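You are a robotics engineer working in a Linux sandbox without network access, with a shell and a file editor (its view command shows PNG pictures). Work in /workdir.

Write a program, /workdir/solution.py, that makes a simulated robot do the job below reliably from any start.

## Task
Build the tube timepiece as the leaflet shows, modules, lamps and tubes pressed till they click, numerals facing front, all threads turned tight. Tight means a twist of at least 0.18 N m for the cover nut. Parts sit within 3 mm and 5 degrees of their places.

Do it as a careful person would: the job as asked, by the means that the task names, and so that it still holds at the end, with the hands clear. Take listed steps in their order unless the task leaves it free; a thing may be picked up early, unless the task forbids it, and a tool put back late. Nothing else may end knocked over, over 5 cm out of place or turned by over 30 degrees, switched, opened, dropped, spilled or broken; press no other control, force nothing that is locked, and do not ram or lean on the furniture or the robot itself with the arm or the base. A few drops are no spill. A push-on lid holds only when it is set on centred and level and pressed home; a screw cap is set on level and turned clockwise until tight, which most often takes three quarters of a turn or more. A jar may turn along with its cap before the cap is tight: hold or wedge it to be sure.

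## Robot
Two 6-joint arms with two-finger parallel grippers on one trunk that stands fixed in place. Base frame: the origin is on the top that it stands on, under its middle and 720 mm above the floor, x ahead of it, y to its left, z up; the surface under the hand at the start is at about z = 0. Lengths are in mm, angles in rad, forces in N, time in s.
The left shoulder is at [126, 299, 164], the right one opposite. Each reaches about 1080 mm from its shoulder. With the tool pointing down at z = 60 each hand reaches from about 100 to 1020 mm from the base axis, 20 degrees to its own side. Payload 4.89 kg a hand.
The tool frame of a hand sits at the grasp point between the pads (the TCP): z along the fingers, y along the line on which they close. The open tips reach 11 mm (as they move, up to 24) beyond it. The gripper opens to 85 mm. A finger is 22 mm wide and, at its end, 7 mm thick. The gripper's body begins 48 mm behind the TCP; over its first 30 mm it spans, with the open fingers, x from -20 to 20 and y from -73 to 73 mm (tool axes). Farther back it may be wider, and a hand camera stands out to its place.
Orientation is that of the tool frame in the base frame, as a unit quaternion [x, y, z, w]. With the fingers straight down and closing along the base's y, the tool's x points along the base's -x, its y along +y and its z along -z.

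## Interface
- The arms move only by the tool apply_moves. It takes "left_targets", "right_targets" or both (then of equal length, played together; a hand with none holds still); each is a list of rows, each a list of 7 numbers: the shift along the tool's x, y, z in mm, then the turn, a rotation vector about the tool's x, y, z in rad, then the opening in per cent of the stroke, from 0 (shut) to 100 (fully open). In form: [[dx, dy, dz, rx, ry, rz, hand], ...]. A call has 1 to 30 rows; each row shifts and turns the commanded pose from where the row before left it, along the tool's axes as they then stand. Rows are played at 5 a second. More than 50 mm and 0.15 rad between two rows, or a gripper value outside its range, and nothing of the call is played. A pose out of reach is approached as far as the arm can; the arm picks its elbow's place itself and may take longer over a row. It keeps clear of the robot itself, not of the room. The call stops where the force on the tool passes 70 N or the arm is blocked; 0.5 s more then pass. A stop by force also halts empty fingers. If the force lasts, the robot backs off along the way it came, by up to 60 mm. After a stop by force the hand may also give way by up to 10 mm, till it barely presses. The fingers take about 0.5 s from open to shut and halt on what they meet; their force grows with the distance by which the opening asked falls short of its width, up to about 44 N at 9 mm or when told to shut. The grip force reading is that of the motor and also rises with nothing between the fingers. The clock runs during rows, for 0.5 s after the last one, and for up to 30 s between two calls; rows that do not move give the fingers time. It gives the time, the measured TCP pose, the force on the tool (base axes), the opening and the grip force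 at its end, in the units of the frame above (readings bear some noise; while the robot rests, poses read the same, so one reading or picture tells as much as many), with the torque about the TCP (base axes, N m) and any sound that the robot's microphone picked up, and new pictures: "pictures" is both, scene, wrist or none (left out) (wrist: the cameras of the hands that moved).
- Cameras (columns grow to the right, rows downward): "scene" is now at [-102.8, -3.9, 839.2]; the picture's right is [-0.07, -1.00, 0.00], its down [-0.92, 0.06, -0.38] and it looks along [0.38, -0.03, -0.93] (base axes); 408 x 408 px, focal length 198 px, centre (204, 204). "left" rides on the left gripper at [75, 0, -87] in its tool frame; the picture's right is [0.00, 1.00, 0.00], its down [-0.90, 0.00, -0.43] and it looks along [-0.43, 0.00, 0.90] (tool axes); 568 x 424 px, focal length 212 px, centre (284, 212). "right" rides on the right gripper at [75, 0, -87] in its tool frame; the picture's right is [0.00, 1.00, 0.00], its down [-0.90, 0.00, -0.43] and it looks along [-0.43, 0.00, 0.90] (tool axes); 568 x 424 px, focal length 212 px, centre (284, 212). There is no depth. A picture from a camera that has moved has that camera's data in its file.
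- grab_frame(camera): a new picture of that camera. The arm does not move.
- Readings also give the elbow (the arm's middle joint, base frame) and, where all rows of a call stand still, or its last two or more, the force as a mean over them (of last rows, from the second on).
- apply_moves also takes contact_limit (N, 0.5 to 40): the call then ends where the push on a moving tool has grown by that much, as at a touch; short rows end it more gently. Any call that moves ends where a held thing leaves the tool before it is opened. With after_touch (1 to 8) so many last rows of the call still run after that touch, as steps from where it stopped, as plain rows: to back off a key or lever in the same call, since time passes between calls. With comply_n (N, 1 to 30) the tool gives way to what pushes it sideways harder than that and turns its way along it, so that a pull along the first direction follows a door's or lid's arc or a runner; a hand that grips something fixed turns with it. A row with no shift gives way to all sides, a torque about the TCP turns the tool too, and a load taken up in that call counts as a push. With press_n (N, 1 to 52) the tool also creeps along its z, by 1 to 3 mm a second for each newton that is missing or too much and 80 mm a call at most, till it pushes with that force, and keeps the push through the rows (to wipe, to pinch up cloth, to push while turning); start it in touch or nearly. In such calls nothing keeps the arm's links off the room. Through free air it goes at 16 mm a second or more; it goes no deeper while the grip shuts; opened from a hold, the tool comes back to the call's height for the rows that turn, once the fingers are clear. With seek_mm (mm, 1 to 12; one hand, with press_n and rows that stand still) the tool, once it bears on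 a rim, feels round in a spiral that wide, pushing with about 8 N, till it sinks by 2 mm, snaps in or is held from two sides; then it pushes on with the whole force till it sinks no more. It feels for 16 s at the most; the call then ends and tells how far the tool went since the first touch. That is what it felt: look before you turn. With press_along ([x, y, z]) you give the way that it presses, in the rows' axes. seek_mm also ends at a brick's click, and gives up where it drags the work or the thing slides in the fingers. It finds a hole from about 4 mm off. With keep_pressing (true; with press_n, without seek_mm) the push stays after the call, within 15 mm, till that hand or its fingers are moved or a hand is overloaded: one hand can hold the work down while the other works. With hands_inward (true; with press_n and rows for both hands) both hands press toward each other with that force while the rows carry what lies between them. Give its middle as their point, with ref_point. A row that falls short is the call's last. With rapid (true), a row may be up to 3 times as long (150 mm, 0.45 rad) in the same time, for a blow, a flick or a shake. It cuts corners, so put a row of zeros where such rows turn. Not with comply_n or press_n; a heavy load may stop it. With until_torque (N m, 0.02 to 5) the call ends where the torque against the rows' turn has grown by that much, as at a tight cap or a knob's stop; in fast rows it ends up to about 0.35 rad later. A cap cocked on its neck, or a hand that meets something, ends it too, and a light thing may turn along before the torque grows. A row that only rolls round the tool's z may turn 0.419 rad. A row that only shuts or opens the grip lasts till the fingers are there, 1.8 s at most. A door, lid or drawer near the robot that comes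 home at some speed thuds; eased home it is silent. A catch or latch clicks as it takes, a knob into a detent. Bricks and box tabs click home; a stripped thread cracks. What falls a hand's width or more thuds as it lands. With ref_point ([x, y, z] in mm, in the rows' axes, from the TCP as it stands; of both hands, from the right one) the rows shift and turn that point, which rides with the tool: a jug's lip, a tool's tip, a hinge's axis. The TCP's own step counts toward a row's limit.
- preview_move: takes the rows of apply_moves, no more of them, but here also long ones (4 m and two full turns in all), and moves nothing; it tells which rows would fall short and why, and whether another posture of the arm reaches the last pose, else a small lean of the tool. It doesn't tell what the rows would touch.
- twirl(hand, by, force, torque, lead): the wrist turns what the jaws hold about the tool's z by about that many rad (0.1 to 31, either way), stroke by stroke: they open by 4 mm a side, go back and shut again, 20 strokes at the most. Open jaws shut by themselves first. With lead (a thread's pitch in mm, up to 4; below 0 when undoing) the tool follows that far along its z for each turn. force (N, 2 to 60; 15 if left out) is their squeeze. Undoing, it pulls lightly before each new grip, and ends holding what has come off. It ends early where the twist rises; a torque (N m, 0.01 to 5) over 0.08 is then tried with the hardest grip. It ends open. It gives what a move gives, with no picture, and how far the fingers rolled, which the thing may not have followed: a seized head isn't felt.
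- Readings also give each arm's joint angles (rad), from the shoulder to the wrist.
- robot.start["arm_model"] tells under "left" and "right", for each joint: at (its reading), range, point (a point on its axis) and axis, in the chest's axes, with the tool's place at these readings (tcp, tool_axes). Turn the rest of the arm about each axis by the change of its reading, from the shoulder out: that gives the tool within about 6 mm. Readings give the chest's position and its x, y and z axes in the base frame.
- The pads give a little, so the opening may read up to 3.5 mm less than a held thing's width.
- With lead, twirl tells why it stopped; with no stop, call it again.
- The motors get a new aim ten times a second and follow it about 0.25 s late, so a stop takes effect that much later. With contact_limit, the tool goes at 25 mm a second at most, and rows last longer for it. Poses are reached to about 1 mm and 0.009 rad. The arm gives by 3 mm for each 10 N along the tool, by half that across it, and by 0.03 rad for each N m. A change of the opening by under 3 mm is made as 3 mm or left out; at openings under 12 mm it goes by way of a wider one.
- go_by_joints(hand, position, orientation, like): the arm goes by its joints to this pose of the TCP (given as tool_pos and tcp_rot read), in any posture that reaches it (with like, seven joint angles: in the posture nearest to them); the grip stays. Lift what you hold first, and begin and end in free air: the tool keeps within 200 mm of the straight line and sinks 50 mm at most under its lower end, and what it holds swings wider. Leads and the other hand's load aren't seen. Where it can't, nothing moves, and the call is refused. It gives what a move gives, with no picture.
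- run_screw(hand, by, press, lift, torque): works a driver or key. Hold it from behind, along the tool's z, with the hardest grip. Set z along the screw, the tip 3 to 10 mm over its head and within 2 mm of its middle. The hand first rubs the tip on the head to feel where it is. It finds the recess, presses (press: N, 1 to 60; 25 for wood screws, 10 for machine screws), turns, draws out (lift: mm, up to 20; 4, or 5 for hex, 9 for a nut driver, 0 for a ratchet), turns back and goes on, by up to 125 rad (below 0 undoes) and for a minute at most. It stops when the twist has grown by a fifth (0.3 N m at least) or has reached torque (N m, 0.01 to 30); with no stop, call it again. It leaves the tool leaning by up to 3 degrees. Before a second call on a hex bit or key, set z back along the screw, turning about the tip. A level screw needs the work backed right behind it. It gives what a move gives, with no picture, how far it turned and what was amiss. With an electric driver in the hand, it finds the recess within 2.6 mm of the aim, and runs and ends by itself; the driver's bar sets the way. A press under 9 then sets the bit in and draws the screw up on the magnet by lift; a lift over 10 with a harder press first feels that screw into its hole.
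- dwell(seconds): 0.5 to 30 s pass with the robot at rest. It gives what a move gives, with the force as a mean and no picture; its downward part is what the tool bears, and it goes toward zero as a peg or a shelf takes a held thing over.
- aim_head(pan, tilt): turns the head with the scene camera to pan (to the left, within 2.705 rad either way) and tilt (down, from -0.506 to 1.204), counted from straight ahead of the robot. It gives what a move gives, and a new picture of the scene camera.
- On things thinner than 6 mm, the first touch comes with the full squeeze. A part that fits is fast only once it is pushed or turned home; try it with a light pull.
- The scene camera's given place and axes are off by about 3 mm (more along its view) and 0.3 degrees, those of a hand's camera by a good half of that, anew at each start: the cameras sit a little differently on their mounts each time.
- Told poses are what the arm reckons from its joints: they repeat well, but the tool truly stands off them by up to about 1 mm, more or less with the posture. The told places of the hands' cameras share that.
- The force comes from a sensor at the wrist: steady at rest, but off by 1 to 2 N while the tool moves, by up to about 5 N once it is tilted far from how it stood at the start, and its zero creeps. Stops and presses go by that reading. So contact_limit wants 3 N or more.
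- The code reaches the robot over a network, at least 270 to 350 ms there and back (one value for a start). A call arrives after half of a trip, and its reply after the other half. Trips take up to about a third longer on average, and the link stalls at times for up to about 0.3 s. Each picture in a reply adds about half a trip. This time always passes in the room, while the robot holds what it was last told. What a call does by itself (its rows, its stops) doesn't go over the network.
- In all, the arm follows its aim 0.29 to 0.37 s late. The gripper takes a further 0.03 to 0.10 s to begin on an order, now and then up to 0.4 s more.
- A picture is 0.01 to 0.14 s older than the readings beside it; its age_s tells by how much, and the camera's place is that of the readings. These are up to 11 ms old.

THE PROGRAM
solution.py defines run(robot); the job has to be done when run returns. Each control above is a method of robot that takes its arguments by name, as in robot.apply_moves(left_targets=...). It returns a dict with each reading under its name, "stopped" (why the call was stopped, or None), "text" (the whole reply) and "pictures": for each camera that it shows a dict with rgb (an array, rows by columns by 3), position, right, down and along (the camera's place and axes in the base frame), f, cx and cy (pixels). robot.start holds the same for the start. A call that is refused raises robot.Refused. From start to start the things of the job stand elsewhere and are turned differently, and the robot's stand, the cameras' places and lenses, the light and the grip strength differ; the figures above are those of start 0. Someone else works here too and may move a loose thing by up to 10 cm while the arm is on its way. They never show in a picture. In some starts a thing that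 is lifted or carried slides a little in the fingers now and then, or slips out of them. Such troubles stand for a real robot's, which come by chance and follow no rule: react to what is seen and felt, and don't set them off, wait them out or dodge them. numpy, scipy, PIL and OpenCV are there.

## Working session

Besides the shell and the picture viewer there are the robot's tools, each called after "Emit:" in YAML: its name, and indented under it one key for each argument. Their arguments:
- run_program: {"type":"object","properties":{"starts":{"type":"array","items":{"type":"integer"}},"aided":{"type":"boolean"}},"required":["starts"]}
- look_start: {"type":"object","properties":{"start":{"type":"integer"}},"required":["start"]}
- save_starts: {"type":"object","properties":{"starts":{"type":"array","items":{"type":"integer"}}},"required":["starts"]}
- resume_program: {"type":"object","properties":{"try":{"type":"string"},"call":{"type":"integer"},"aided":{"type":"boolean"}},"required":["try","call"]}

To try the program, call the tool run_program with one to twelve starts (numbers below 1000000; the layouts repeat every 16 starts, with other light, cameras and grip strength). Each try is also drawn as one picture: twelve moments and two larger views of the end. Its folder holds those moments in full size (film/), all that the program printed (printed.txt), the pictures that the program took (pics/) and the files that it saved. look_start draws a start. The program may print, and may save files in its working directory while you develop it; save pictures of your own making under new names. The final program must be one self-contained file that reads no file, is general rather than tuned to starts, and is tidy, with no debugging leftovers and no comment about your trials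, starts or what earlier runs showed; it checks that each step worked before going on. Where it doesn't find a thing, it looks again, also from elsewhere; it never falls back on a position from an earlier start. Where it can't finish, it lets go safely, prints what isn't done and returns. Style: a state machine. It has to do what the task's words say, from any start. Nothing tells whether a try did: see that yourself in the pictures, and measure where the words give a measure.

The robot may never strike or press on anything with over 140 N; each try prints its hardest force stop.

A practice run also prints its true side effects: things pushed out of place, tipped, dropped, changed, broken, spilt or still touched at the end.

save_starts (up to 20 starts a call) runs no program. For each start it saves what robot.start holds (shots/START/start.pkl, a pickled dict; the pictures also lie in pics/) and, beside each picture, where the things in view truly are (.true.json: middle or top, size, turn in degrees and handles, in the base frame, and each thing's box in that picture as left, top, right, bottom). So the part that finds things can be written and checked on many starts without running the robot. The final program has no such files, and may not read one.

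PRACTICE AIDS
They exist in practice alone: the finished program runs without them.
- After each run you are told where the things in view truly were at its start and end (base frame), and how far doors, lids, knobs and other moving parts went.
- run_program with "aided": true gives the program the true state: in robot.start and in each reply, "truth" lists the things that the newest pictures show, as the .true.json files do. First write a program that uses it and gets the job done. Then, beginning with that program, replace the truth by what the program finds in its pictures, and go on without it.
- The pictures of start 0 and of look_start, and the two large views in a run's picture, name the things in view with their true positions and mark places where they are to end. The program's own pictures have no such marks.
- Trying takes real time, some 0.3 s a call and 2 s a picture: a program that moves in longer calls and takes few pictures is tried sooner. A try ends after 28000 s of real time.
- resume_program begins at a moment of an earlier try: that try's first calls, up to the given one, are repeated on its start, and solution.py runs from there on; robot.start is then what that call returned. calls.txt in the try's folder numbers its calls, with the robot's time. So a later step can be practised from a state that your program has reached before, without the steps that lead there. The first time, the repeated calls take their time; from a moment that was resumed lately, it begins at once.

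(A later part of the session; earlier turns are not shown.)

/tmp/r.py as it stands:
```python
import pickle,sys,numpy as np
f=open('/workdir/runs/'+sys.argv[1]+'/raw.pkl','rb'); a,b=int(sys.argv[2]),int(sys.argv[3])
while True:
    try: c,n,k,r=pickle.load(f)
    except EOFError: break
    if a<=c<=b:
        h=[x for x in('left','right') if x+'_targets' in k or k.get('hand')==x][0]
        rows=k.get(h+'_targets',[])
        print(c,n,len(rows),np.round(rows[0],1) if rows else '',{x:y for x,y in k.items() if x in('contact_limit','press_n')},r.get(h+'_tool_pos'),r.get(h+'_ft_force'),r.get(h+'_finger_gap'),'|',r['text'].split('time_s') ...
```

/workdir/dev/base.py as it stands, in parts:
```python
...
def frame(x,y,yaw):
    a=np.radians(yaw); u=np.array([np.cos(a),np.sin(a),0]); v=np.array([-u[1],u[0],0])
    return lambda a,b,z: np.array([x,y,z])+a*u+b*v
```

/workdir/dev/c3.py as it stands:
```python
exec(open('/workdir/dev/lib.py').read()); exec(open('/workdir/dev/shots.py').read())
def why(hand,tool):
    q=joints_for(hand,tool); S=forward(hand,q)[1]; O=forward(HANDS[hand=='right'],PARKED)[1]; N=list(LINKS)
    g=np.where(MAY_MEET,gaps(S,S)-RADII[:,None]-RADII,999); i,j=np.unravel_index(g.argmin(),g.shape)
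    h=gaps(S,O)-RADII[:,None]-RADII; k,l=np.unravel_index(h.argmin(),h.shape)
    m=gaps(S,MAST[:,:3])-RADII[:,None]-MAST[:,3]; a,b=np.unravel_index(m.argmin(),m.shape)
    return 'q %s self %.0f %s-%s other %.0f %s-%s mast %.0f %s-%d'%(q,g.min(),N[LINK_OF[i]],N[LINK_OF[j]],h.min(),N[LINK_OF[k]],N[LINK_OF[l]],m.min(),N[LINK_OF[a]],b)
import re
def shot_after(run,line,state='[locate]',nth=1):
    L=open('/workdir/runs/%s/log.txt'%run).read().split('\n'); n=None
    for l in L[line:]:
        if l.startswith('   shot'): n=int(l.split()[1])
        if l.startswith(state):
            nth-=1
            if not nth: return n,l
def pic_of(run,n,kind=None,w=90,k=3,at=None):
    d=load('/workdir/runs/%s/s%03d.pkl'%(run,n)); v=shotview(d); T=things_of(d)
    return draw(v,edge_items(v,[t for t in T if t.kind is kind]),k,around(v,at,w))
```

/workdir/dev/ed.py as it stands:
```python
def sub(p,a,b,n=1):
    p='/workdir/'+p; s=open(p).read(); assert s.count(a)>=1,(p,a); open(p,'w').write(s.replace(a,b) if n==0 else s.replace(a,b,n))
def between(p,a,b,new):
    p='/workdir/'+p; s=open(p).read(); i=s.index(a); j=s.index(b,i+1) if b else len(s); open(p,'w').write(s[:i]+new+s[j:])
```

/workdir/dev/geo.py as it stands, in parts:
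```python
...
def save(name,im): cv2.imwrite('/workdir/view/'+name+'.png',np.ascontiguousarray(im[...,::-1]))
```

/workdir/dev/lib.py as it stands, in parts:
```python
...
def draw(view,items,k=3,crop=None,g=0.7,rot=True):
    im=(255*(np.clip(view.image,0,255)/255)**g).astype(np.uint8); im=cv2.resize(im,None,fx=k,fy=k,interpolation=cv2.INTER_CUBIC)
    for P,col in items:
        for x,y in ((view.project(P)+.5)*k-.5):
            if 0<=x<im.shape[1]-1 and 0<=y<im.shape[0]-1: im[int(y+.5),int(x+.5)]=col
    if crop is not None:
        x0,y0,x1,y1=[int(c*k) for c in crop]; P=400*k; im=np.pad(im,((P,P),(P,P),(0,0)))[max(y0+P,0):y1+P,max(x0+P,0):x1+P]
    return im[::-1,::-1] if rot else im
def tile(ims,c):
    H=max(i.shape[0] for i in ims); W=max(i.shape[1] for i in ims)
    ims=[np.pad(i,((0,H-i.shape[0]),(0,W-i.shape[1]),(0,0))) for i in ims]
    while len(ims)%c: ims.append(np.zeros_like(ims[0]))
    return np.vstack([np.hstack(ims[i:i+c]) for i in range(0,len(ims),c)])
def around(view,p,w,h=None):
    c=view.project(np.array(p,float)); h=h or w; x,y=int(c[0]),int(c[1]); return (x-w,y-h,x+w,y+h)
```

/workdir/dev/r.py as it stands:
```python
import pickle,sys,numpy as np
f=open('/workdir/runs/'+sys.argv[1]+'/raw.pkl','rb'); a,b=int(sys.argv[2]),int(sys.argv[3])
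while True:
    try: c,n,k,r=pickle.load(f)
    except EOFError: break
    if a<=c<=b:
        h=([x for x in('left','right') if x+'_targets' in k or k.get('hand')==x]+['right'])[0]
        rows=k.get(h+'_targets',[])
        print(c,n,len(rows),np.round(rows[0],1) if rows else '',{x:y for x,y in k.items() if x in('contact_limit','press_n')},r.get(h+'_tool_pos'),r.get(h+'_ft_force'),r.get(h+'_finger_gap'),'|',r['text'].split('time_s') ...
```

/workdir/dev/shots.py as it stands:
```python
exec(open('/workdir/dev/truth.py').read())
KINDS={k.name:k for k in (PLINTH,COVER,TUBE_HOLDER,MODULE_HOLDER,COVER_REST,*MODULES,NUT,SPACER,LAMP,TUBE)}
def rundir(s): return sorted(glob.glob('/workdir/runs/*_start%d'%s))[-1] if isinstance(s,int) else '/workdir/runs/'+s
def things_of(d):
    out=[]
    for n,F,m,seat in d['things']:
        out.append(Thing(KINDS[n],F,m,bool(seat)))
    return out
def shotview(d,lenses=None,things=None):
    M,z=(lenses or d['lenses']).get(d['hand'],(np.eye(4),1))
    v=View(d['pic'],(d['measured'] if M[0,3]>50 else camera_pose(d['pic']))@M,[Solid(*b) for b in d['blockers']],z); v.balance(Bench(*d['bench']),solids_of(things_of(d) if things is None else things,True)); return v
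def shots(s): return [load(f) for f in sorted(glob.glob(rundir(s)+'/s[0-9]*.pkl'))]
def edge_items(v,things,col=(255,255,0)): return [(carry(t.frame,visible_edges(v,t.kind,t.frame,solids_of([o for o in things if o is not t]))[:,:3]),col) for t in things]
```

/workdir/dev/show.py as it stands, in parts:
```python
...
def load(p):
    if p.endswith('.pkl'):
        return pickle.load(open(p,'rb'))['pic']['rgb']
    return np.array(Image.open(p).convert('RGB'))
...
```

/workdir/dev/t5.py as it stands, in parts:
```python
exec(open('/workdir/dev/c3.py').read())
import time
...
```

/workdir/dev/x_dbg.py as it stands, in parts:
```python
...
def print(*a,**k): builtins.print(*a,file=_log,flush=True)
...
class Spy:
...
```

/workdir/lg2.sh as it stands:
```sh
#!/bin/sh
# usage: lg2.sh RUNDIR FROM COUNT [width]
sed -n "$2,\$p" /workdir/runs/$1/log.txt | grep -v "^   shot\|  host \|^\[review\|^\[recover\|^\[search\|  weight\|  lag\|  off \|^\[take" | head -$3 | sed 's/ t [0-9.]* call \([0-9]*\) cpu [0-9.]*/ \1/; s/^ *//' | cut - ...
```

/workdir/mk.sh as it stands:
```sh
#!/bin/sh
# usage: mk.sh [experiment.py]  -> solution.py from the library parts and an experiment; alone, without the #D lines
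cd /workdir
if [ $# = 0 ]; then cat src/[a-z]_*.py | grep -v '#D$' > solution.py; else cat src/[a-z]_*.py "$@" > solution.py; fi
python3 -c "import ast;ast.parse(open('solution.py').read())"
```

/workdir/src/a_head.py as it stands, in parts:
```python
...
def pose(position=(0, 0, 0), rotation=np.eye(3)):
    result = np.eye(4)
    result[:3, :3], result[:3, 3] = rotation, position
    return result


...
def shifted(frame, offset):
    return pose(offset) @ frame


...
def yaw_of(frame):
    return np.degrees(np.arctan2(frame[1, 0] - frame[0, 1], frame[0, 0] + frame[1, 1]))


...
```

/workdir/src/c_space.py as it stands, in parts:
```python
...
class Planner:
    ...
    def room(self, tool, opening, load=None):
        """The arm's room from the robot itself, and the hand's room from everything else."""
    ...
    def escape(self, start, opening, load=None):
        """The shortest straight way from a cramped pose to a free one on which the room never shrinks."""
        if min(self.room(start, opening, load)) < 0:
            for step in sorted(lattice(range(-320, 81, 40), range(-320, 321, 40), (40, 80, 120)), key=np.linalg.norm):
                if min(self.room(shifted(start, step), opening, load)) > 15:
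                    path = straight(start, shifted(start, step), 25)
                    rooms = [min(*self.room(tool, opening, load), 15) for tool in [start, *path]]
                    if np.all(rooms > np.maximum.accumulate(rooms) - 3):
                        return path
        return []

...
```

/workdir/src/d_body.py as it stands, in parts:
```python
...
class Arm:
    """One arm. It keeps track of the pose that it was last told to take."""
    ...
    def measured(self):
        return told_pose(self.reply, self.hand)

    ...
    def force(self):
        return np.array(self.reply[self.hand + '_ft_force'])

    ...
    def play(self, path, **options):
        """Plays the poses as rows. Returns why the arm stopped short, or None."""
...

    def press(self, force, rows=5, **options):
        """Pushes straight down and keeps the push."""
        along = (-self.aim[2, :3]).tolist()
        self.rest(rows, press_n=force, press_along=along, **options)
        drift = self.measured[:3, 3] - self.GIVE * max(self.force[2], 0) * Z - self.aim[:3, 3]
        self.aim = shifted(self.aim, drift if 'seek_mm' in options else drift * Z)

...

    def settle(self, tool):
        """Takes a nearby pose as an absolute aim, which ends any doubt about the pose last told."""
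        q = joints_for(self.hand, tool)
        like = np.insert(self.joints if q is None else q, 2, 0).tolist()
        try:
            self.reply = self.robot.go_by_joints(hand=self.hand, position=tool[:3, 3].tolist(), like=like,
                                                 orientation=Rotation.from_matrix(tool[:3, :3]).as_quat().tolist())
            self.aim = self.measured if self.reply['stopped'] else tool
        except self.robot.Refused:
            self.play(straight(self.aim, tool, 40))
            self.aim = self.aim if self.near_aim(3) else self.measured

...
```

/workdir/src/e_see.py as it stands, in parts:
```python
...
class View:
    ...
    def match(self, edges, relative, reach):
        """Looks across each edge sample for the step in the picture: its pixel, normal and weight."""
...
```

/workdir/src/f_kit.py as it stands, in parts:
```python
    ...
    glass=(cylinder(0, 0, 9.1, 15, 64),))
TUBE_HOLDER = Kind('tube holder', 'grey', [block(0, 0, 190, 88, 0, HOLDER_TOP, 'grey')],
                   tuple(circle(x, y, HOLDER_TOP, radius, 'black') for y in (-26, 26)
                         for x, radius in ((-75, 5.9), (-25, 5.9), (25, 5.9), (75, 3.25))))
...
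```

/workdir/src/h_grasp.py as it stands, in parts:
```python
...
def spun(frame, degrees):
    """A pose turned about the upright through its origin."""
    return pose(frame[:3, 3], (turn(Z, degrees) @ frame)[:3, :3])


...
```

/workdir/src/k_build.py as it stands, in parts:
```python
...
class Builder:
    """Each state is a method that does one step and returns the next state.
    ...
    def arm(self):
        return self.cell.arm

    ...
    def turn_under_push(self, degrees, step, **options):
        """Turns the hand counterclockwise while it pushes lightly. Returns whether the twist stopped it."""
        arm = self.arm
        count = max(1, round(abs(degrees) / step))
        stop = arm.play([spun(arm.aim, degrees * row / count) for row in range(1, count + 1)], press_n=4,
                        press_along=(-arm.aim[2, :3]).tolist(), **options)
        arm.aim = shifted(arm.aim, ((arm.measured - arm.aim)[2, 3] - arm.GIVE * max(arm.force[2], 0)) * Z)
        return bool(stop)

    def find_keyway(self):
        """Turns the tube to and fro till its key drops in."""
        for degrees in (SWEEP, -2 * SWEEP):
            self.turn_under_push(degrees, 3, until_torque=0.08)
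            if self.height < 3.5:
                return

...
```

```bash
cd /workdir; cat > dev/t7.py <<'E'
import re,glob
import numpy as np
for f in sorted(glob.glob('runs/0*_start*/log.txt')):
    L=open(f).read().split('\n'); cur=None
    for i,l in enumerate(L):
        m=re.match(r'\[plan\w*\].* (left|right) seat (\d+) cost \d+ lean (\d+)/(\d+)',l)
        if m: cur=(m[1][0],int(m[2]),int(m[4])); rows=[]
        m=re.match(r'\s+(press|board) (\d+) height (\S+) \[(.*?)\] (.*)',l)
        if m and cur and cur[1]<3:
            F=np.array(m[4].split(),float); rows.append((m[1][0]+m[2],float(m[3]),np.hypot(*F[:2]),F[2]))
            if 'snap' in m[5] or m[2]=='50':
                if len(rows)>3 or cur[2]>0: print(f[5:-8],int(f.split('start')[1][:-8])%16,cur,' '.join('%s:h%.1f/L%.0f'%r[:3] for r in rows))
                rows=[]
E
python3 dev/t7.py | cut -c1-210
```

```text
045_start18 2 ('r', 0, 0) p18:h6.2/L6 p25:h3.6/L7 p32:h2.6/L8 p39:h-0.1/L10
045_start22 6 ('r', 0, 0) p18:h6.6/L6 p25:h5.8/L8 p32:h5.3/L11 p39:h0.3/L9
045_start26 10 ('r', 0, 6) p18:h6.1/L5 p25:h1.3/L6
045_start26 10 ('r', 1, 12) p18:h4.4/L4 p25:h0.4/L3
045_start30 14 ('r', 2, 1) p18:h2.2/L4 p25:h-1.1/L3
046_start33 1 ('r', 0, 12) p18:h0.7/L7
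046_start38 6 ('r', 2, 0) p18:h5.2/L5 p25:h5.1/L8 p32:h2.8/L8 p39:h-0.8/L10
046_start40 8 ('r', 0, 3) p18:h2.4/L6 p25:h-0.6/L8
046_start40 8 ('r', 2, 1) p18:h3.5/L5 p25:h-0.2/L5
046_start42 10 ('r', 0, 6) p18:h0.2/L4
046_start42 10 ('r', 1, 6) p18:h4.1/L4 p25:h-0.3/L5
046_start44 12 ('r', 0, 0) p18:h6.0/L6 p25:h5.4/L7 p32:h5.0/L10 p39:h-0.4/L9
046_start44 12 ('r', 1, 0) p18:h4.9/L7 p25:h3.5/L8 p32:h0.8/L9 p39:h-1.2/L8
046_start44 12 ('r', 2, 0) p18:h7.0/L6 p25:h4.5/L9 p32:h4.4/L11 p39:h1.1/L11
046_start45 13 ('r', 1, 0) p18:h3.9/L5 p25:h2.5/L7 p32:h2.4/L9 p39:h-0.8/L11
046_start47 15 ('r', 0, 1) p18:h6.4/L4 p25:h6.0/L7 p32:h0.4/L6
050_start78 14 ('r', 0, 0) p18:h4.7/L3 p25:h2.9/L5 p32:h2.1/L6 p39:h-0.9/L9
050_start82 2 ('r', 0, 7) p18:h2.5/L2 p25:h-1.0/L4
051_start100 4 ('r', 0, 0) p18:h5.5/L4 p25:h3.8/L3 p32:h3.6/L5 p39:h-0.4/L10
051_start100 4 ('r', 2, 1) p18:h4.3/L6 p25:h4.2/L7 p32:h-1.6/L5
051_start101 5 ('r', 0, 1) p18:h2.2/L5 p25:h-0.5/L7
051_start101 5 ('r', 2, 1) p18:h3.1/L5 p25:h-1.0/L5
051_start104 8 ('r', 0, 2) p18:h4.0/L5 p25:h0.2/L6
051_start104 8 ('r', 2, 1) p18:h5.0/L3 p25:h2.7/L5 p32:h2.6/L8 p39:h-0.8/L9
051_start105 9 ('r', 1, 1) p18:h3.6/L5 p25:h0.1/L8
051_start105 9 ('r', 2, 1) p18:h1.5/L3 p25:h-1.2/L6
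051_start106 10 ('r', 0, 6) p18:h3.8/L6 p25:h0.5/L7
051_start106 10 ('r', 1, 12) p18:h6.1/L2 p25:h5.3/L5 p32:h4.0/L7 p39:h3.4/L6 p46:h2.5/L7 b10:h3.3/L4 b20:h3.0/L7 b30:h2.3/L9 b40:h1.8/L13 b50:h1.4/L15
051_start96 0 ('r', 0, 12) p18:h5.4/L5 p25:h3.7/L7 p32:h0.5/L8
051_start96 0 ('r', 2, 0) p18:h6.3/L7 p25:h6.2/L9 p32:h5.8/L12 p39:h0.5/L11
051_start99 3 ('r', 2, 0) p18:h3.2/L6 p25:h1.5/L9 p32:h1.3/L9 p39:h-2.2/L12
052_start100 4 ('r', 0, 0) p18:h6.0/L5 p25:h5.7/L7 p32:h5.7/L9 p39:h-0.2/L8
052_start100 4 ('r', 2, 0) p18:h5.4/L4 p25:h3.4/L6 p32:h3.3/L5 p39:h-0.6/L11
052_start104 8 ('r', 0, 4) p18:h3.7/L5 p25:h-0.2/L5
052_start104 8 ('r', 2, 1) p18:h5.0/L6 p25:h3.4/L7 p32:h3.3/L9 p39:h0.0/L12
052_start106 10 ('r', 0, 6) p18:h3.3/L6 p25:h-0.1/L8
052_start106 10 ('r', 1, 12) p18:h5.6/L6 p25:h3.5/L8 p32:h2.4/L6 p39:h1.9/L8 p46:h1.1/L8 b10:h1.5/L5 b20:h1.1/L7 b30:h0.8/L10 b40:h0.3/L14 b50:h-2.2/L17
052_start108 12 ('r', 2, 0) p18:h5.9/L5 p25:h4.2/L7 p32:h4.0/L9 p39:h0.4/L12
052_start109 13 ('r', 1, 1) p18:h5.5/L2 p25:h4.2/L5 p32:h0.9/L10
052_start109 13 ('r', 2, 0) p18:h5.7/L5 p25:h3.8/L7 p32:h3.7/L9 p39:h3.6/L12 p46:h0.1/L16
052_start111 15 ('r', 0, 1) p18:h3.3/L5 p25:h-0.3/L8
052_start96 0 ('r', 0, 11) p18:h5.8/L7 p25:h5.6/L9 p32:h5.1/L12 p39:h4.7/L14 p46:h-0.4/L15
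052_start97 1 ('r', 0, 10) p18:h4.1/L4 p25:h1.9/L4 p32:h-1.2/L6
052_start97 1 ('r', 1, 1) p18:h6.2/L4 p25:h6.1/L6 p32:h6.0/L8 p39:h-0.0/L9
```

```bash
cd /workdir; cat dev/rs.py | cut -c1-250; python3 - <<'E'
import pickle
f=open('/workdir/runs/052_start106/states.pkl','rb')
try:
    while True:
        c,n,p=pickle.load(f)
        if 108<=c<=160: print(c,n,end='; ')
except EOFError: pass
E
python3 dev/r.py 052_start106 128 146 130; sed -n 128,131p runs/052_start106/calls.txt | cut -c1-150
```

```text
# usage: rs.py RUNDIR CALL [state] [extra.py] -> solution.py resuming from the last snapshot at or before CALL
import sys,pickle,base64,os
d='/workdir/runs/'+sys.argv[1]; want=int(sys.argv[2]); rest=sys.argv[3:]; extra=[a for a in rest if a.endswith('.py')]; names=[a for a in rest if not a.endswith('.py')]
f=open(d+'/states.pkl','rb'); best=None
while True:
    try: s=pickle.load(f)
    except EOFError: break
    if s[0]<=want and (not names or s[1]==names[0]): best=s
open('/workdir/dev/x_snap.py','w').write('\nSNAP=%r\n'%base64.b64encode(pickle.dumps(best)))
os.system('cd /workdir && ./mk.sh dev/x_dbg.py dev/x_snap.py '+' '.join(extra)); print('resume',sys.argv[1],'call',best[0],best[1])
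108 plan; 108 fetch; 113 take; 119 bring; 123 align; 129 set_in; 131 press_home; 137 press_board; 144 release; 149 check; 149 choose; 149 locate; 157 plan; 157 fetch; 128 go_by_joints 0  {} [178.1, 272.2, 77.9] [-0.5, -0.8, -0.9] 19.9 | 
129 apply_moves 1 [ 0.  0.  0. -0. -0. -0.  0.] {} [178.1, 272.2, 77.8] [0.0, -0.8, -0.9] 19.9 | 
130 apply_moves 9 [ 0.3 -0.   1.5 -0.  -0.  -0.   0. ] {'contact_limit': 4.0} [178.3, 272.1, 73.5] [0.4, -1.4, -0.3] 19.9 | 
131 apply_moves 5 [ 0.  0.  0. -0. -0. -0.  0.] {'press_n': 17} [178.1, 271.9, 71.5] [-1.6, -5.1, 15.4] 19.9 | 
132 apply_moves 5 [ 0.  0.  0. -0. -0. -0.  0.] {'press_n': 18} [178.2, 272.0, 71.4] [-1.7, -5.4, 16.7] 19.9 | 
133 apply_moves 5 [ 0. -0.  0. -0. -0. -0.  0.] {'press_n': 25} [178.1, 272.2, 69.3] [-2.2, -7.2, 23.8] 19.9 | 
134 apply_moves 5 [-0.  0.  0. -0. -0. -0.  0.] {'press_n': 32} [178.3, 273.1, 68.2] [-3.3, -5.5, 32.3] 19.9 | 
135 apply_moves 5 [-0.  0.  0. -0. -0. -0.  0.] {'press_n': 39} [178.1, 273.4, 67.7] [-3.8, -7.3, 38.1] 19.9 | 
136 apply_moves 5 [ 0.  0.  0. -0. -0. -0.  0.] {'press_n': 46} [178.4, 273.5, 67.0] [-4.5, -6.1, 44.0] 19.9 | 
137 apply_moves 2 [ -3.1   0.2 -15.1  -0.   -0.   -0.    0. ] {} [178.3, 273.7, 67.0] [-1.3, 2.9, 12.4] 19.9 | 
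138 apply_moves 1 [ 0.   0.   0.  -0.  -0.  -0.  27.1] {} [177.9, 273.4, 67.3] [-2.1, -2.2, 1.2] 22.8 | 
139 apply_moves 5 [ 0.   0.   0.  -0.  -0.  -0.  27.1] {'press_n': 10} [177.9, 273.7, 67.3] [-2.3, -4.3, 10.8] 23.2 | 
140 apply_moves 5 [ 0.   0.   0.  -0.  -0.  -0.  27.1] {'press_n': 20} [178.1, 273.8, 66.9] [-2.6, -6.5, 18.3] 23.2 | 
141 apply_moves 5 [-0.   0.   0.  -0.  -0.  -0.  27.1] {'press_n': 30} [178.2, 273.9, 66.6] [-4.7, -9.3, 29.4] 23.6 | 
142 apply_moves 5 [-0.   0.   0.  -0.  -0.  -0.  27.1] {'press_n': 40} [176.9, 274.2, 66.0] [-7.9, -11.7, 39.6] 23.9 | 
143 apply_moves 5 [-0.   0.   0.  -0.  -0.  -0.  27.1] {'press_n': 50} [177.1, 273.7, 63.6] [-8.7, -14.6, 46.1] 22.0 | 
144 apply_moves 2 [ -3.3   0.2 -15.8  -0.   -0.   -0.   27.1] {} [176.7, 273.4, 63.8] [-5.1, -4.8, 12.2] 21.7 | 
145 apply_moves 1 [-0.   0.   0.  -0.  -0.  -0.  34.1] {} [176.9, 273.3, 63.5] [0.3, -1.3, -1.4] 28.9 | 
146 apply_moves 2 [ -5.5  -0.1 -27.1  -0.   -0.   -0.   34.1] {} [179.3, 273.3, 113.4] [0.0, -0.8, -0.6] 28.9 | 
128 283.3 s go_by_joints
129 284.5 s apply_moves
130 286.9 s apply_moves
131 289.0 s apply_moves
```

```bash
cd /workdir; cat > dev/x_e1.py <<'E'

def STOP(b,name): return name=='plan'
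def _press(self, force, rows=5, **options):
    along = (-self.aim[2, :3]).tolist()
    goal = shifted(self.aim, 0.2 * self.force * (1, 1, 0) * (self.force[2] > 10))
    self.play([goal] * rows, press_n=force, press_along=along, **options)
    self.aim = shifted(self.aim, (self.measured[:3, 3] - self.GIVE * max(self.force[2], 0) * Z - self.aim[:3, 3]) * Z)
    print('        aim-meas',(self.aim-self.measured)[:3,3],self.measured[:3,3],self.reply[self.hand+'_torque'])
Arm.press=_press
def _ease(self):
    self.play([shifted(self.aim, (self.measured - self.aim)[:3, 3])] * 2)
Arm.ease=_ease
E
python3 dev/rs.py 052_start106 131 press_home dev/x_e1.py
```

```text
resume 052_start106 call 131 press_home
```

Emit:
resume_program:
  try: "052_start106"
  call: 131
  aided: true

```text
start 106: the program crashed; ended at 289 s after 0 calls; force stops 0; side effects: tc controller is still touched; picture: runs/056_start106/film.png
truly, at the start (base frame, mm): clock plinth middle [174.0, 244.0, 26.0], turned 7.0 degrees; cover spacer middle [246.0, 517.0, 6.0], turned 153.0 degrees; clock cover middle [331.0, 553.0, 14.0], turned -83.0 degrees; supply module middle [355.0, 112.0, 17.0], turned -90.0 degrees; controller module middle [355.0, 182.0, 16.0], turned -90.0 degrees; timekeeper module middle [355.0, 260.0, 16.0], turned -90.0 degrees; digit tube middle [201.0, 836.0, 39.0], turned -115.0 degrees; digit tube middle [248.0, 814.0, 39.0], turned -80.0 degrees; digit tube middle [179.0, 791.0, 39.0], turned -135.0 degrees; digit tube middle [226.0, 769.0, 39.0], turned -105.0 degrees; digit tube middle [158.0, 746.0, 39.0], turned -155.0 degrees; digit tube middle [205.0, 724.0, 39.0], turned -100.0 degrees; dot lamp middle [184.0, 679.0, 29.0], turned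 -115.0 degrees; leaflet middle [491.0, -40.0, 133.0], turned 90.0 degrees; leaflet middle [491.0, 845.0, 133.0], turned 90.0 degrees; whale spine middle [655.0, -14.0, 64.0], turned 90.0 degrees
truly, at the end (base frame, mm): clock plinth middle [174.0, 244.0, 26.0], turned 7.0 degrees; cover spacer middle [246.0, 517.0, 6.0], turned 153.0 degrees; cover spacer middle [141.0, 485.0, 6.0], turned 94.0 degrees; clock cover middle [331.0, 553.0, 14.0], turned -83.0 degrees; supply module middle [97.0, 258.0, 39.0], turned 7.0 degrees; controller module middle [171.0, 268.0, 43.0], turned 8.0 degrees; timekeeper module middle [355.0, 260.0, 16.0], turned -90.0 degrees; cover nut middle [179.0, 445.0, 8.0], turned 152.0 degrees; digit tube middle [201.0, 836.0, 39.0], turned -115.0 degrees; digit tube middle [248.0, 814.0, 39.0], turned -80.0 degrees; digit tube middle [179.0, 791.0, 39.0], turned -135.0 degrees; digit tube middle [226.0, 769.0, 39.0], turned -105.0 degrees; digit tube middle [158.0, 746.0, 39.0], turned -155.0 degrees; digit tube middle [205.0, 724.0, 39.0], turned -100.0 degrees; dot lamp middle [184.0, 679.0, 29.0], turned -115.0 degrees; module holder middle [355.0, 185.0, 7.0], turned -90.0 degrees
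Traceback (most recent call last):
  File "solution.py", line 2411, in run
    _builder[0]=Builder(Spy(robot))
                ~~~~~~~^^^^^^^^^^^^
  File "solution.py", line 1712, in __init__
    self.cell = Cell(robot)
                ~~~~^^^^^^^
  File "solution.py", line 1542, in __init__
    self.lenses = {hand: self.told_lens(hand) for hand in HANDS}
                         ~~~~~~~~~~~~~~^^^^^^
  File "solution.py", line 1551, in told_lens
    return inverse(told_pose(self.robot.start, hand)) @ camera_pose(self.robot.start['pictures'][hand]), 1.0
                                                                    ~~~~~~~~~~~~~~~~~~~~~~~~~~~~^^^^^^
KeyError: 'right'
```

```bash
cd /workdir; python3 - <<'E'
exec(open('dev/ed.py').read())
sub('dev/x_dbg.py',"    _builder[0]=Builder(Spy(robot))\n","    if 'SNAP' not in globals(): _builder[0]=Builder(Spy(robot))\n")
E
python3 dev/rs.py 052_start106 131 press_home dev/x_e1.py
```

```text
resume 052_start106 call 131 press_home
```

Emit:
resume_program:
  try: "052_start106"
  call: 131

```text
start 106: the program ran to its end; ended at 333 s after 21 calls; force stops 0; side effects: none; picture: runs/057_start106/film.png
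truly, at the start (base frame, mm): clock plinth middle [174.0, 244.0, 26.0], turned 7.0 degrees; cover spacer middle [246.0, 517.0, 6.0], turned 153.0 degrees; clock cover middle [331.0, 553.0, 14.0], turned -83.0 degrees; supply module middle [355.0, 112.0, 17.0], turned -90.0 degrees; controller module middle [355.0, 182.0, 16.0], turned -90.0 degrees; timekeeper module middle [355.0, 260.0, 16.0], turned -90.0 degrees; digit tube middle [201.0, 836.0, 39.0], turned -115.0 degrees; digit tube middle [248.0, 814.0, 39.0], turned -80.0 degrees; digit tube middle [179.0, 791.0, 39.0], turned -135.0 degrees; digit tube middle [226.0, 769.0, 39.0], turned -105.0 degrees; digit tube middle [158.0, 746.0, 39.0], turned -155.0 degrees; digit tube middle [205.0, 724.0, 39.0], turned -100.0 degrees; dot lamp middle [184.0, 679.0, 29.0], turned -115.0 degrees; leaflet middle [491.0, -40.0, 133.0], turned 90.0 degrees; leaflet middle [491.0, 845.0, 133.0], turned 90.0 degrees; whale spine middle [655.0, -14.0, 64.0], turned 90.0 degrees
truly, at the end (base frame, mm): clock plinth middle [174.0, 244.0, 26.0], turned 7.0 degrees; clock cover middle [331.0, 553.0, 14.0], turned -83.0 degrees; supply module middle [97.0, 258.0, 39.0], turned 7.0 degrees; controller module middle [171.0, 268.0, 38.0], turned 7.0 degrees; digit tube middle [158.0, 746.0, 39.0], turned -155.0 degrees; digit tube middle [205.0, 724.0, 39.0], turned -100.0 degrees
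```

```bash
cd /workdir; d=$(ls -d runs/* | tail -1); echo $d; cut -c1-130 $d/log.txt | head -40
```

```text
runs/057_start106
        aim-meas [-0.22 -0.82 -6.37] [177.9 271.8  71.4] [0.03, 0.16, -0.01]
      press 18 height 5.6 [-1.6 -2.5 18.2] []
        aim-meas [-0.74 -1.22 -8.33] [178.1 271.7  68.8] [0.05, 0.18, 0.02]
      press 25 height 2.9 [ 0.8 -3.6 23.8] []
        aim-meas [ -0.68  -1.84 -11.02] [178.2 271.6  68.5] [0.09, 0.21, 0.04]
      press 32 height 2.6 [ 0.3 -2.7 31.5] []
      ! apply_moves 135 None ['snap']
        aim-meas [ -0.42  -2.58 -13.2 ] [178.  271.8  65.4] [0.17, 0.17, 0.0]
      press 39 height -0.5 [-3.2 -1.4 37.7] ['snap']
      lag [-0.4 -0.3 -6.9] 0.18038104087392784 2
      off [-0.2  0.  -6.5] 0.20273268740810066
[check] t 305.6 call 141 cpu 0.0 
   shot 0 right t 310.6 [348. 287.  92.] yaw 105 lean 0
   shot 1 right t 318.1 [339. 255.  78.] yaw 15 lean 13
      timekeeper module [355. 261.   8.] 0.62(z0 t0 y-90) 0.80(z7 t0 y-90) 0.58(z2 t35 y-91) 0.00(z2 t35 y-90) 0.43(z16 t35 y-85) 
      again 0.80
      level 0.80 free 0.85 lean 1
[locate] t 318.1 call 149 cpu 1.7 timekeeper module [355.06 259.81   7.  ] y-90 t0 m0.80
STOP
[stand_up] t 332.8 call 152 cpu 0.9 
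```

```bash
cd /workdir; grep -n "seek_mm\|\.press(" src/*.py | cut -c1-140; python3 - <<'E'
exec(open('dev/ed.py').read())
between('src/d_body.py','    def press(self, force, rows=5, **options):','    def settle(self, tool):','''    def press(self, force):
        """Pushes straight down and keeps the push. The hand gives way to what a former push has put on it sideways."""
        yielded = shifted(self.aim, 0.2 * self.force * (1, 1, 0) * (self.force[2] > 10))
        self.push([yielded] * 5, force)

    def push(self, path, force, **options):
        """Plays the poses with a downward push. Returns whether the arm stopped short."""
        stop = self.play(path, press_n=force, press_along=(-self.aim[2, :3]).tolist(), **options)
        self.aim = shifted(self.aim, ((self.measured - self.aim)[2, 3] - self.GIVE * max(self.force[2], 0)) * Z)
        return bool(stop)

    def ease(self):
        """Takes the push off without leaving the touch."""
        self.play([pose(self.measured[:3, 3], self.aim[:3, :3])] * 2)

''')
between('src/k_build.py','''        arm = self.arm
        count = max(1, round(abs(degrees) / step))''','    def find_keyway(self):','''        arm, count = self.arm, max(1, round(abs(degrees) / step))
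        return arm.push([spun(arm.aim, degrees * row / count) for row in range(1, count + 1)], 4, **options)

''')
sub('src/c_space.py','''        if min(self.room(start, opening, load)) < 0:
            for step''','''        if min(self.room(start, opening, load)) < (14 if start[2, 3] > 220 else 0):
            for step''')
import re,glob
for f in sorted(glob.glob('runs/0*_start*/log.txt')):
    if '050' in f: continue
    k=None
    for l in open(f):
        m=re.match(r'\[(locate|read_tube)\].*cpu \S+ (\w+)',l)
        if m: k=m[2]
        if 'held thing left' in l and l[0]!=' ': print(f[5:-8],k,l[:12],end='; ')
E
echo; n=$(grep -n "^align: the tube" runs/052_start102/log.txt | head -1 | cut -d: -f1); ./lg2.sh 052_start102 $((n-125)) 400 120 | grep -v "^miss\|^hover" | head -50
```

```text
src/d_body.py:126:        self.aim = shifted(self.aim, drift if 'seek_mm' in options else drift * Z)
src/k_build.py:433:            arm.press(17 if kind in MODULES else 6)
src/k_build.py:475:            arm.press(force)
src/k_build.py:490:            arm.press(force)
046_start45 cover take: the ri; 046_start47 nut bring: the l; 051_start100 tube take: the le; 051_start96 spacer bring: the l; 051_start96 nut bring: the r; 
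load 0.70 0.59 [ 0.06  0.02 -0.02] [ 0. -0.  0.] gap 17.9
TRUE digit tube off(tool) [ 0.3 -0.4 -0.1] dyaw -0 tilt 0/1
load 0.65 0.61 [ 0.03 -0.02 -0.01] [ 0. -0.  0.] gap 17.9
TRUE digit tube off(tool) [-0.1 -0.2 -0.3] dyaw -0 tilt 1/1
load 0.65 0.60 [ 0.05  0.03 -0.01] [0. 0. 0.] gap 17.9
peck 6 touch 7.2 height 7.2 [0.2 0.  5.7] [] [ 0.26 -0.6 ]
TRUE digit tube off(tool) [ 0.1 -0.7  0.1] dyaw -0 tilt 0/0
load 0.73 0.60 [ 0.04 -0.06  0.  ] [ 0. -0. -0.] gap 17.9
TRUE digit tube off(tool) [-0.2 -0.4  0. ] dyaw -0 tilt 1/1
load 0.76 0.58 [ 0.05  0.02 -0.  ] [ 0. -0.  0.] gap 17.9
TRUE digit tube off(tool) [ 0.4 -0.6  0. ] dyaw -0 tilt 0/0
load 0.76 0.58 [0.13 0.03 0.01] [ 0. -0.  0.] gap 17.9
TRUE digit tube off(tool) [ 0.1 -0.5 -0.3] dyaw -0 tilt 0/0
load 0.72 0.60 [ 0.11  0.02 -0.02] [ 0. -0. -0.] gap 17.9
peck 7 touch 6.9 height 6.9 [ 0.2 -0.6  6. ] [] [ 1.47 -1.55]
TRUE digit tube off(tool) [-0.2 -0.5  0.1] dyaw -0 tilt 0/0
load 0.84 0.46 [0.   0.03 0.  ] [-0. -0.  0.] gap 17.9
TRUE digit tube off(tool) [-0.  -0.5 -0.2] dyaw -0 tilt 0/0
load 0.76 0.58 [ 0.06 -0.02 -0.01] [0. 0. 0.] gap 17.9
TRUE digit tube off(tool) [ 0.1 -0.6 -0.2] dyaw -0 tilt 1/1
load 0.73 0.56 [0.01 0.02 0.01] [ 0. -0. -0.] gap 17.9
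peck 8 touch 7.1 height 7.1 [ 0.6 -0.5  6.1] [] [ 2.04 -0.1 ]
TRUE digit tube off(tool) [-0.6 -1.1  0.1] dyaw -0 tilt 0/0
load 0.67 0.59 [ 0.06  0.02 -0.01] [ 0. -0. -0.] gap 17.9
peck 9 touch 5.3 height 5.3 [ 0.2 -0.6  6.2] [] [1.28 1.84]
TRUE digit tube off(tool) [-0.6 -0.7 -0.6] dyaw -0 tilt 0/0
load 0.70 0.62 [ 0.03 -0.04 -0.02] [ 0. -0. -0.] gap 17.9
TRUE digit tube off(tool) [-0.6 -1.1 -0.5] dyaw -0 tilt 0/0
load 0.64 0.58 [-0.   -0.03 -0.01] [ 0.  -0.1 -0. ] gap 17.9
peck 10 touch 5.3 height 5.3 [0.4 0.  5.9] [] [0.16 1.88]
TRUE digit tube off(tool) [-0.2 -1.  -0.4] dyaw -1 tilt 0/0
load 0.63 0.62 [ 0.13 -0.   -0.02] [0. 0. 0.] gap 17.9
peck 11 touch 5.0 height 4.9 [ 0.2 -0.5  5.8] [] [-1.19  0.64]
TRUE digit tube off(tool) [0.  0.  0.2] dyaw -1 tilt 1/1
load 0.87 0.44 [-0.06  0.   -0.01] [ 0.  -0.1 -0. ] gap 17.9
TRUE digit tube off(tool) [-0.7 -0.5 -0.7] dyaw -1 tilt 1/1
load 0.71 0.63 [ 0.13 -0.03 -0.02] [ 0.  0. -0.] gap 17.9
TRUE digit tube off(tool) [-0.6 -0.1 -0.6] dyaw -0 tilt 0/0
load 0.64 0.62 [ 0.09 -0.06 -0.01] [ 0.  -0.1 -0. ] gap 17.9
peck 12 touch 5.0 height 5.0 [ 0.7 -0.4  5.8] [] [-1.81  0.63]
TRUE digit tube off(tool) [-1.  -0.3 -0.5] dyaw -0 tilt 1/0
load 0.76 0.59 [ 0.07 -0.03 -0.02] [ 0.  0. -0.] gap 17.9
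TRUE digit tube off(tool) [-0.  -0.5 -0.1] dyaw -1 tilt 0/0
load 0.63 0.59 [-0.05  0.02 -0.01] [ 0.  -0.1  0. ] gap 17.9
TRUE digit tube off(tool) [-0.6 -1.  -0.3] dyaw -0 tilt 1/1
load 0.59 0.61 [ 0.   -0.02 -0.  ] [ 0.  -0.1  0. ] gap 17.9
TRUE digit tube off(tool) [ 0.2 -0.8 -0.4] dyaw -1 tilt 0/1
load 0.70 0.60 [ 0.05 -0.01 -0.02] [0. 0. 0.] gap 17.9
peck 13 touch 7.1 height 7.1 [ 0.4 -0.9  5.7] [] [-1.58 -1.78]
TRUE digit tube off(tool) [-0.2 -0.1  0. ] dyaw -1 tilt 1/0
```

```bash
cd /workdir; n=$(grep -n "^align: the tube" runs/052_start102/log.txt | head -1 | cut -d: -f1); m=$(grep -n "^\[check" runs/052_start102/log.txt | awk -F: -v n=$n '$1<n{m=$1} END{print m}'); ./lg2.sh 052_start102 $m 900 120 | grep -v "^miss\|^hover\|^load\|^TRUE\|^peck [3-9]\|^peck 1[0-9]" | head -42; ./lg2.sh 052_start102 $m 900 120 | grep "^peck" | head -18 | awk '{printf "%s:%s/%s ", $2,$4,$6}'
```

```text
[check] 532 
[locate] 532 tube [223.14 408.61   7.  ] y-90 t0 m0.00
mark 0.00 at -89
mark 0.00 at -89
mark 0.02 at 108
mark 0.02 at 24
mark 0.00 at -89
mark 0.00 at -89
[read_tube] 556 tube [222.78 408.59   7.  ] y-90 t0 m0.00
[plan_turn] 556 right seat None cost 16 lean 0/0 open 31
peck 0 touch 5.2 height 5.2 [0.2 0.  5.9] [] [-0.02  0.51]
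peck 1 touch 7.3 height 7.3 [ 0.4 -0.4  6. ] [] [0.8  0.33]
peck 2 touch 4.8 height 4.8 [0.5 1.9 5.3] [] [1.08 0.32]
align: the tube does not go in
align: the tube does not go in
align: the tube does not go in
align: the tube does not go in
[lay_aside] 812 
tube [164. -40.  11.] 0.00(z46 t90 y135) 0.00(z37 t90 y135) 0.00(z9 t90 y-120)
tube [148. -83.  11.] 0.16(z37 t90 y177) 0.34(z46 t90 y164) 0.00(z9 t90 y180)
tube [ 339. -173.   11.] 0.00(z9 t90 y-30)
tube [ 335. -256.   11.] 0.00(z9 t90 y-150)
tube [ 132. -543.   11.] 0.29(z9 t90 y-64)
tube [ 32. -58.  11.] 0.00(z9 t90 y165)
tube [179.  53.  11.] 0.00(z9 t90 y-60) 0.35(z37 t90 y-44) 0.25(z46 t90 y-37)
tube [256. 124.  11.] 0.40(z9 t90 y-20)
tube [198. 139.  11.] 0.30(z46 t90 y98)
tube [179. 183.  11.] 0.00(z9 t90 y15) 0.60(z37 t90 y20) 0.37(z46 t90 y17)
tube [ 253. -167.   11.] 0.00(z9 t90 y-45)
tube [ 158. -361.   11.] 0.38(z9 t90 y113)
tube [205. 120.  11.] 0.00(z9 t90 y165) 0.33(z37 t90 y161) 0.26(z46 t90 y157)
tube [194. 109.  11.] 0.00(z9 t90 y-15) 0.22(z37 t90 y-18) 0.37(z46 t90 y-9)
again 0.27
[locate] 832 tube [194.46 155.54  37.  ] y20 t90 m0.60
[locate] 832 tube [223.51 358.61   7.  ] y-90 t0 m0.00
mark 0.36 at 252
[read_tube] 836 tube [223.4  354.65   7.  ] y-108 t0 m0.00
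[plan] 836 right seat 10 cost 5 lean 0/0 open 31
peck 0 touch 2.0 height 2.0 [0.5 0.7 0.9] [] [0.47 0.29]
! apply_moves 857 stopped in row 15 (right hand): the torque grew by the amount asked; the commanded pose is now the mea
! apply_moves 858 stopped in row 24 (right hand): the torque grew by the amount asked; the commanded pose is now the mea
ends [ 15.3 -10.8] []
0:5.2/5.2 1:7.3/7.3 2:4.8/4.8 3:4.9/4.9 4:7.2/7.2 5:5.3/5.3 6:7.2/7.2 7:6.9/6.9 8:7.1/7.1 9:5.3/5.3 10:5.3/5.3 11:5.0/4.9 12:5.0/5.0 13:7.1/7.1 14:6.8/6.8 15:7.2/7.2 0:2.0/2.0 0:1.4/1.4 
```

```bash
cd /workdir; n=$(grep -n "^\[plan_turn" runs/052_start102/log.txt | head -1 | cut -d: -f1); sed -n "$((n-14)),$((n+26))p" runs/052_start102/log.txt | sed 's/^ *//' | grep -v "^mark\|^load" | cut -c1-110; cat > dev/t8.py <<'E'
exec(open('/workdir/dev/c3.py').read())
import sys
L=open('/workdir/runs/052_start102/log.txt').read().split('\n')
i=[k for k,l in enumerate(L) if l.startswith('[plan_turn')][0]
n=int([l for l in L[i:] if l.startswith('   shot')][0].split()[1])
ims=[]
for k in (n-6,n-5,n+1,n+3):
    d=load('/workdir/runs/052_start102/s%03d.pkl'%k); v=shotview(d); T=things_of(d)
    H=[t for t in T if t.kind is TUBE_HOLDER]
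    ims.append(draw(v,edge_items(v,H+([T[d['load']]] if d['load'] else [])),3,around(v,np.array([223,400,14.]),80)))
    print(k,H[0].frame[:3,3],yaw_of(H[0].frame),[(np.round(t['centre'],1).tolist(),t['yaw']) for t in d['truth'] if t['name']=='tube holder'])
save('a',tile(ims,2))
E
python3 dev/t8.py
```

```text
[locate] t 1116.7 call 532 cpu 0.0 tube [223.14 408.61   7.  ] y-90 t0 m0.00
shot 73 right t 1122.3 [197. 312. 124.] yaw 75 lean 27
shot 74 right t 1128.7 [224. 360. 156.] yaw 90 lean 3
shot 75 right t 1137.3 [237. 423. 167.] yaw -135 lean 0
shot 76 right t 1144.8 [261. 343. 143.] yaw 120 lean 15
shot 77 right t 1152.5 [237. 423. 167.] yaw -135 lean 0
shot 78 right t 1158.3 [271. 408. 156.] yaw 180 lean 3
[read_tube] t 1158.3 call 556 cpu 3.6 tube [222.78 408.59   7.  ] y-90 t0 m0.00
[plan_turn] t 1158.3 call 556 cpu 1.0 right seat None cost 16 lean 0/0 open 31
shot 79 right t 1165.7 [223. 409. 123.] yaw -180 lean 0
hover 0.8130603701906349 [ 0.05 -0.37  0.  ] 1.2074182697257333e-06
weight 0.8
[take] t 1175.0 call 567 cpu 0.0 
shot 80 right t 1188.6 [223. 408. 123.] yaw -60 lean 0
TRUE digit tube off(tool) [-0.9 -0.5  0.6] dyaw -1 tilt 1/1
host 0.76 [ 0.45 -0.2  -0.47] -0.1 
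shot 81 right t 1194.1 [224. 408.  80.] yaw -60 lean 1
TRUE digit tube off(tool) [-0.4  0.1 -0.4] dyaw -1 tilt 0/0
host 0.80 [ 0.29 -4.   -1.81] -0.3 
miss 3.81 [177.54  44.24   0.1 ] -105.11
shot 82 right t 1198.1 [224. 404.  78.] yaw -60 lean 0
TRUE digit tube off(tool) [-0.1 -0.2 -0.1] dyaw 0 tilt 0/0
host 0.77 [-0.11  0.72  2.16] -0.0 
miss 0.98 [177.54  44.24   0.1 ] -105.11
shot 83 right t 1202.1 [224. 405.  80.] yaw -60 lean 0
TRUE digit tube off(tool) [-0.3 -0.2 -0.2] dyaw 0 tilt 0/0
host 0.69 [-0.2   0.07 -0.06] 0.0 
miss 0.02 [177.54  44.24   0.1 ] -105.11
peck 0 touch 5.2 height 5.2 [0.2 0.  5.9] [] [-0.02  0.51]
shot 84 right t 1213.9 [224. 405.  80.] yaw -60 lean 0
TRUE digit tube off(tool) [-0.5 -0.7  0.4] dyaw -1 tilt 0/0
73 [249.7 333.8   0. ] -89.57207373052945 [([249.0, 333.0, 7.0], -90.0)]
74 [249.7 333.8   0. ] -89.57207373052945 [([249.0, 333.0, 7.0], -90.0)]
80 [249.7 333.8   0. ] -89.57207373052945 [([249.0, 333.0, 7.0], -90.0)]
82 [250.44 329.6   -2.29] -89.94945003775885 [([249.0, 333.0, 7.0], -90.0)]
```

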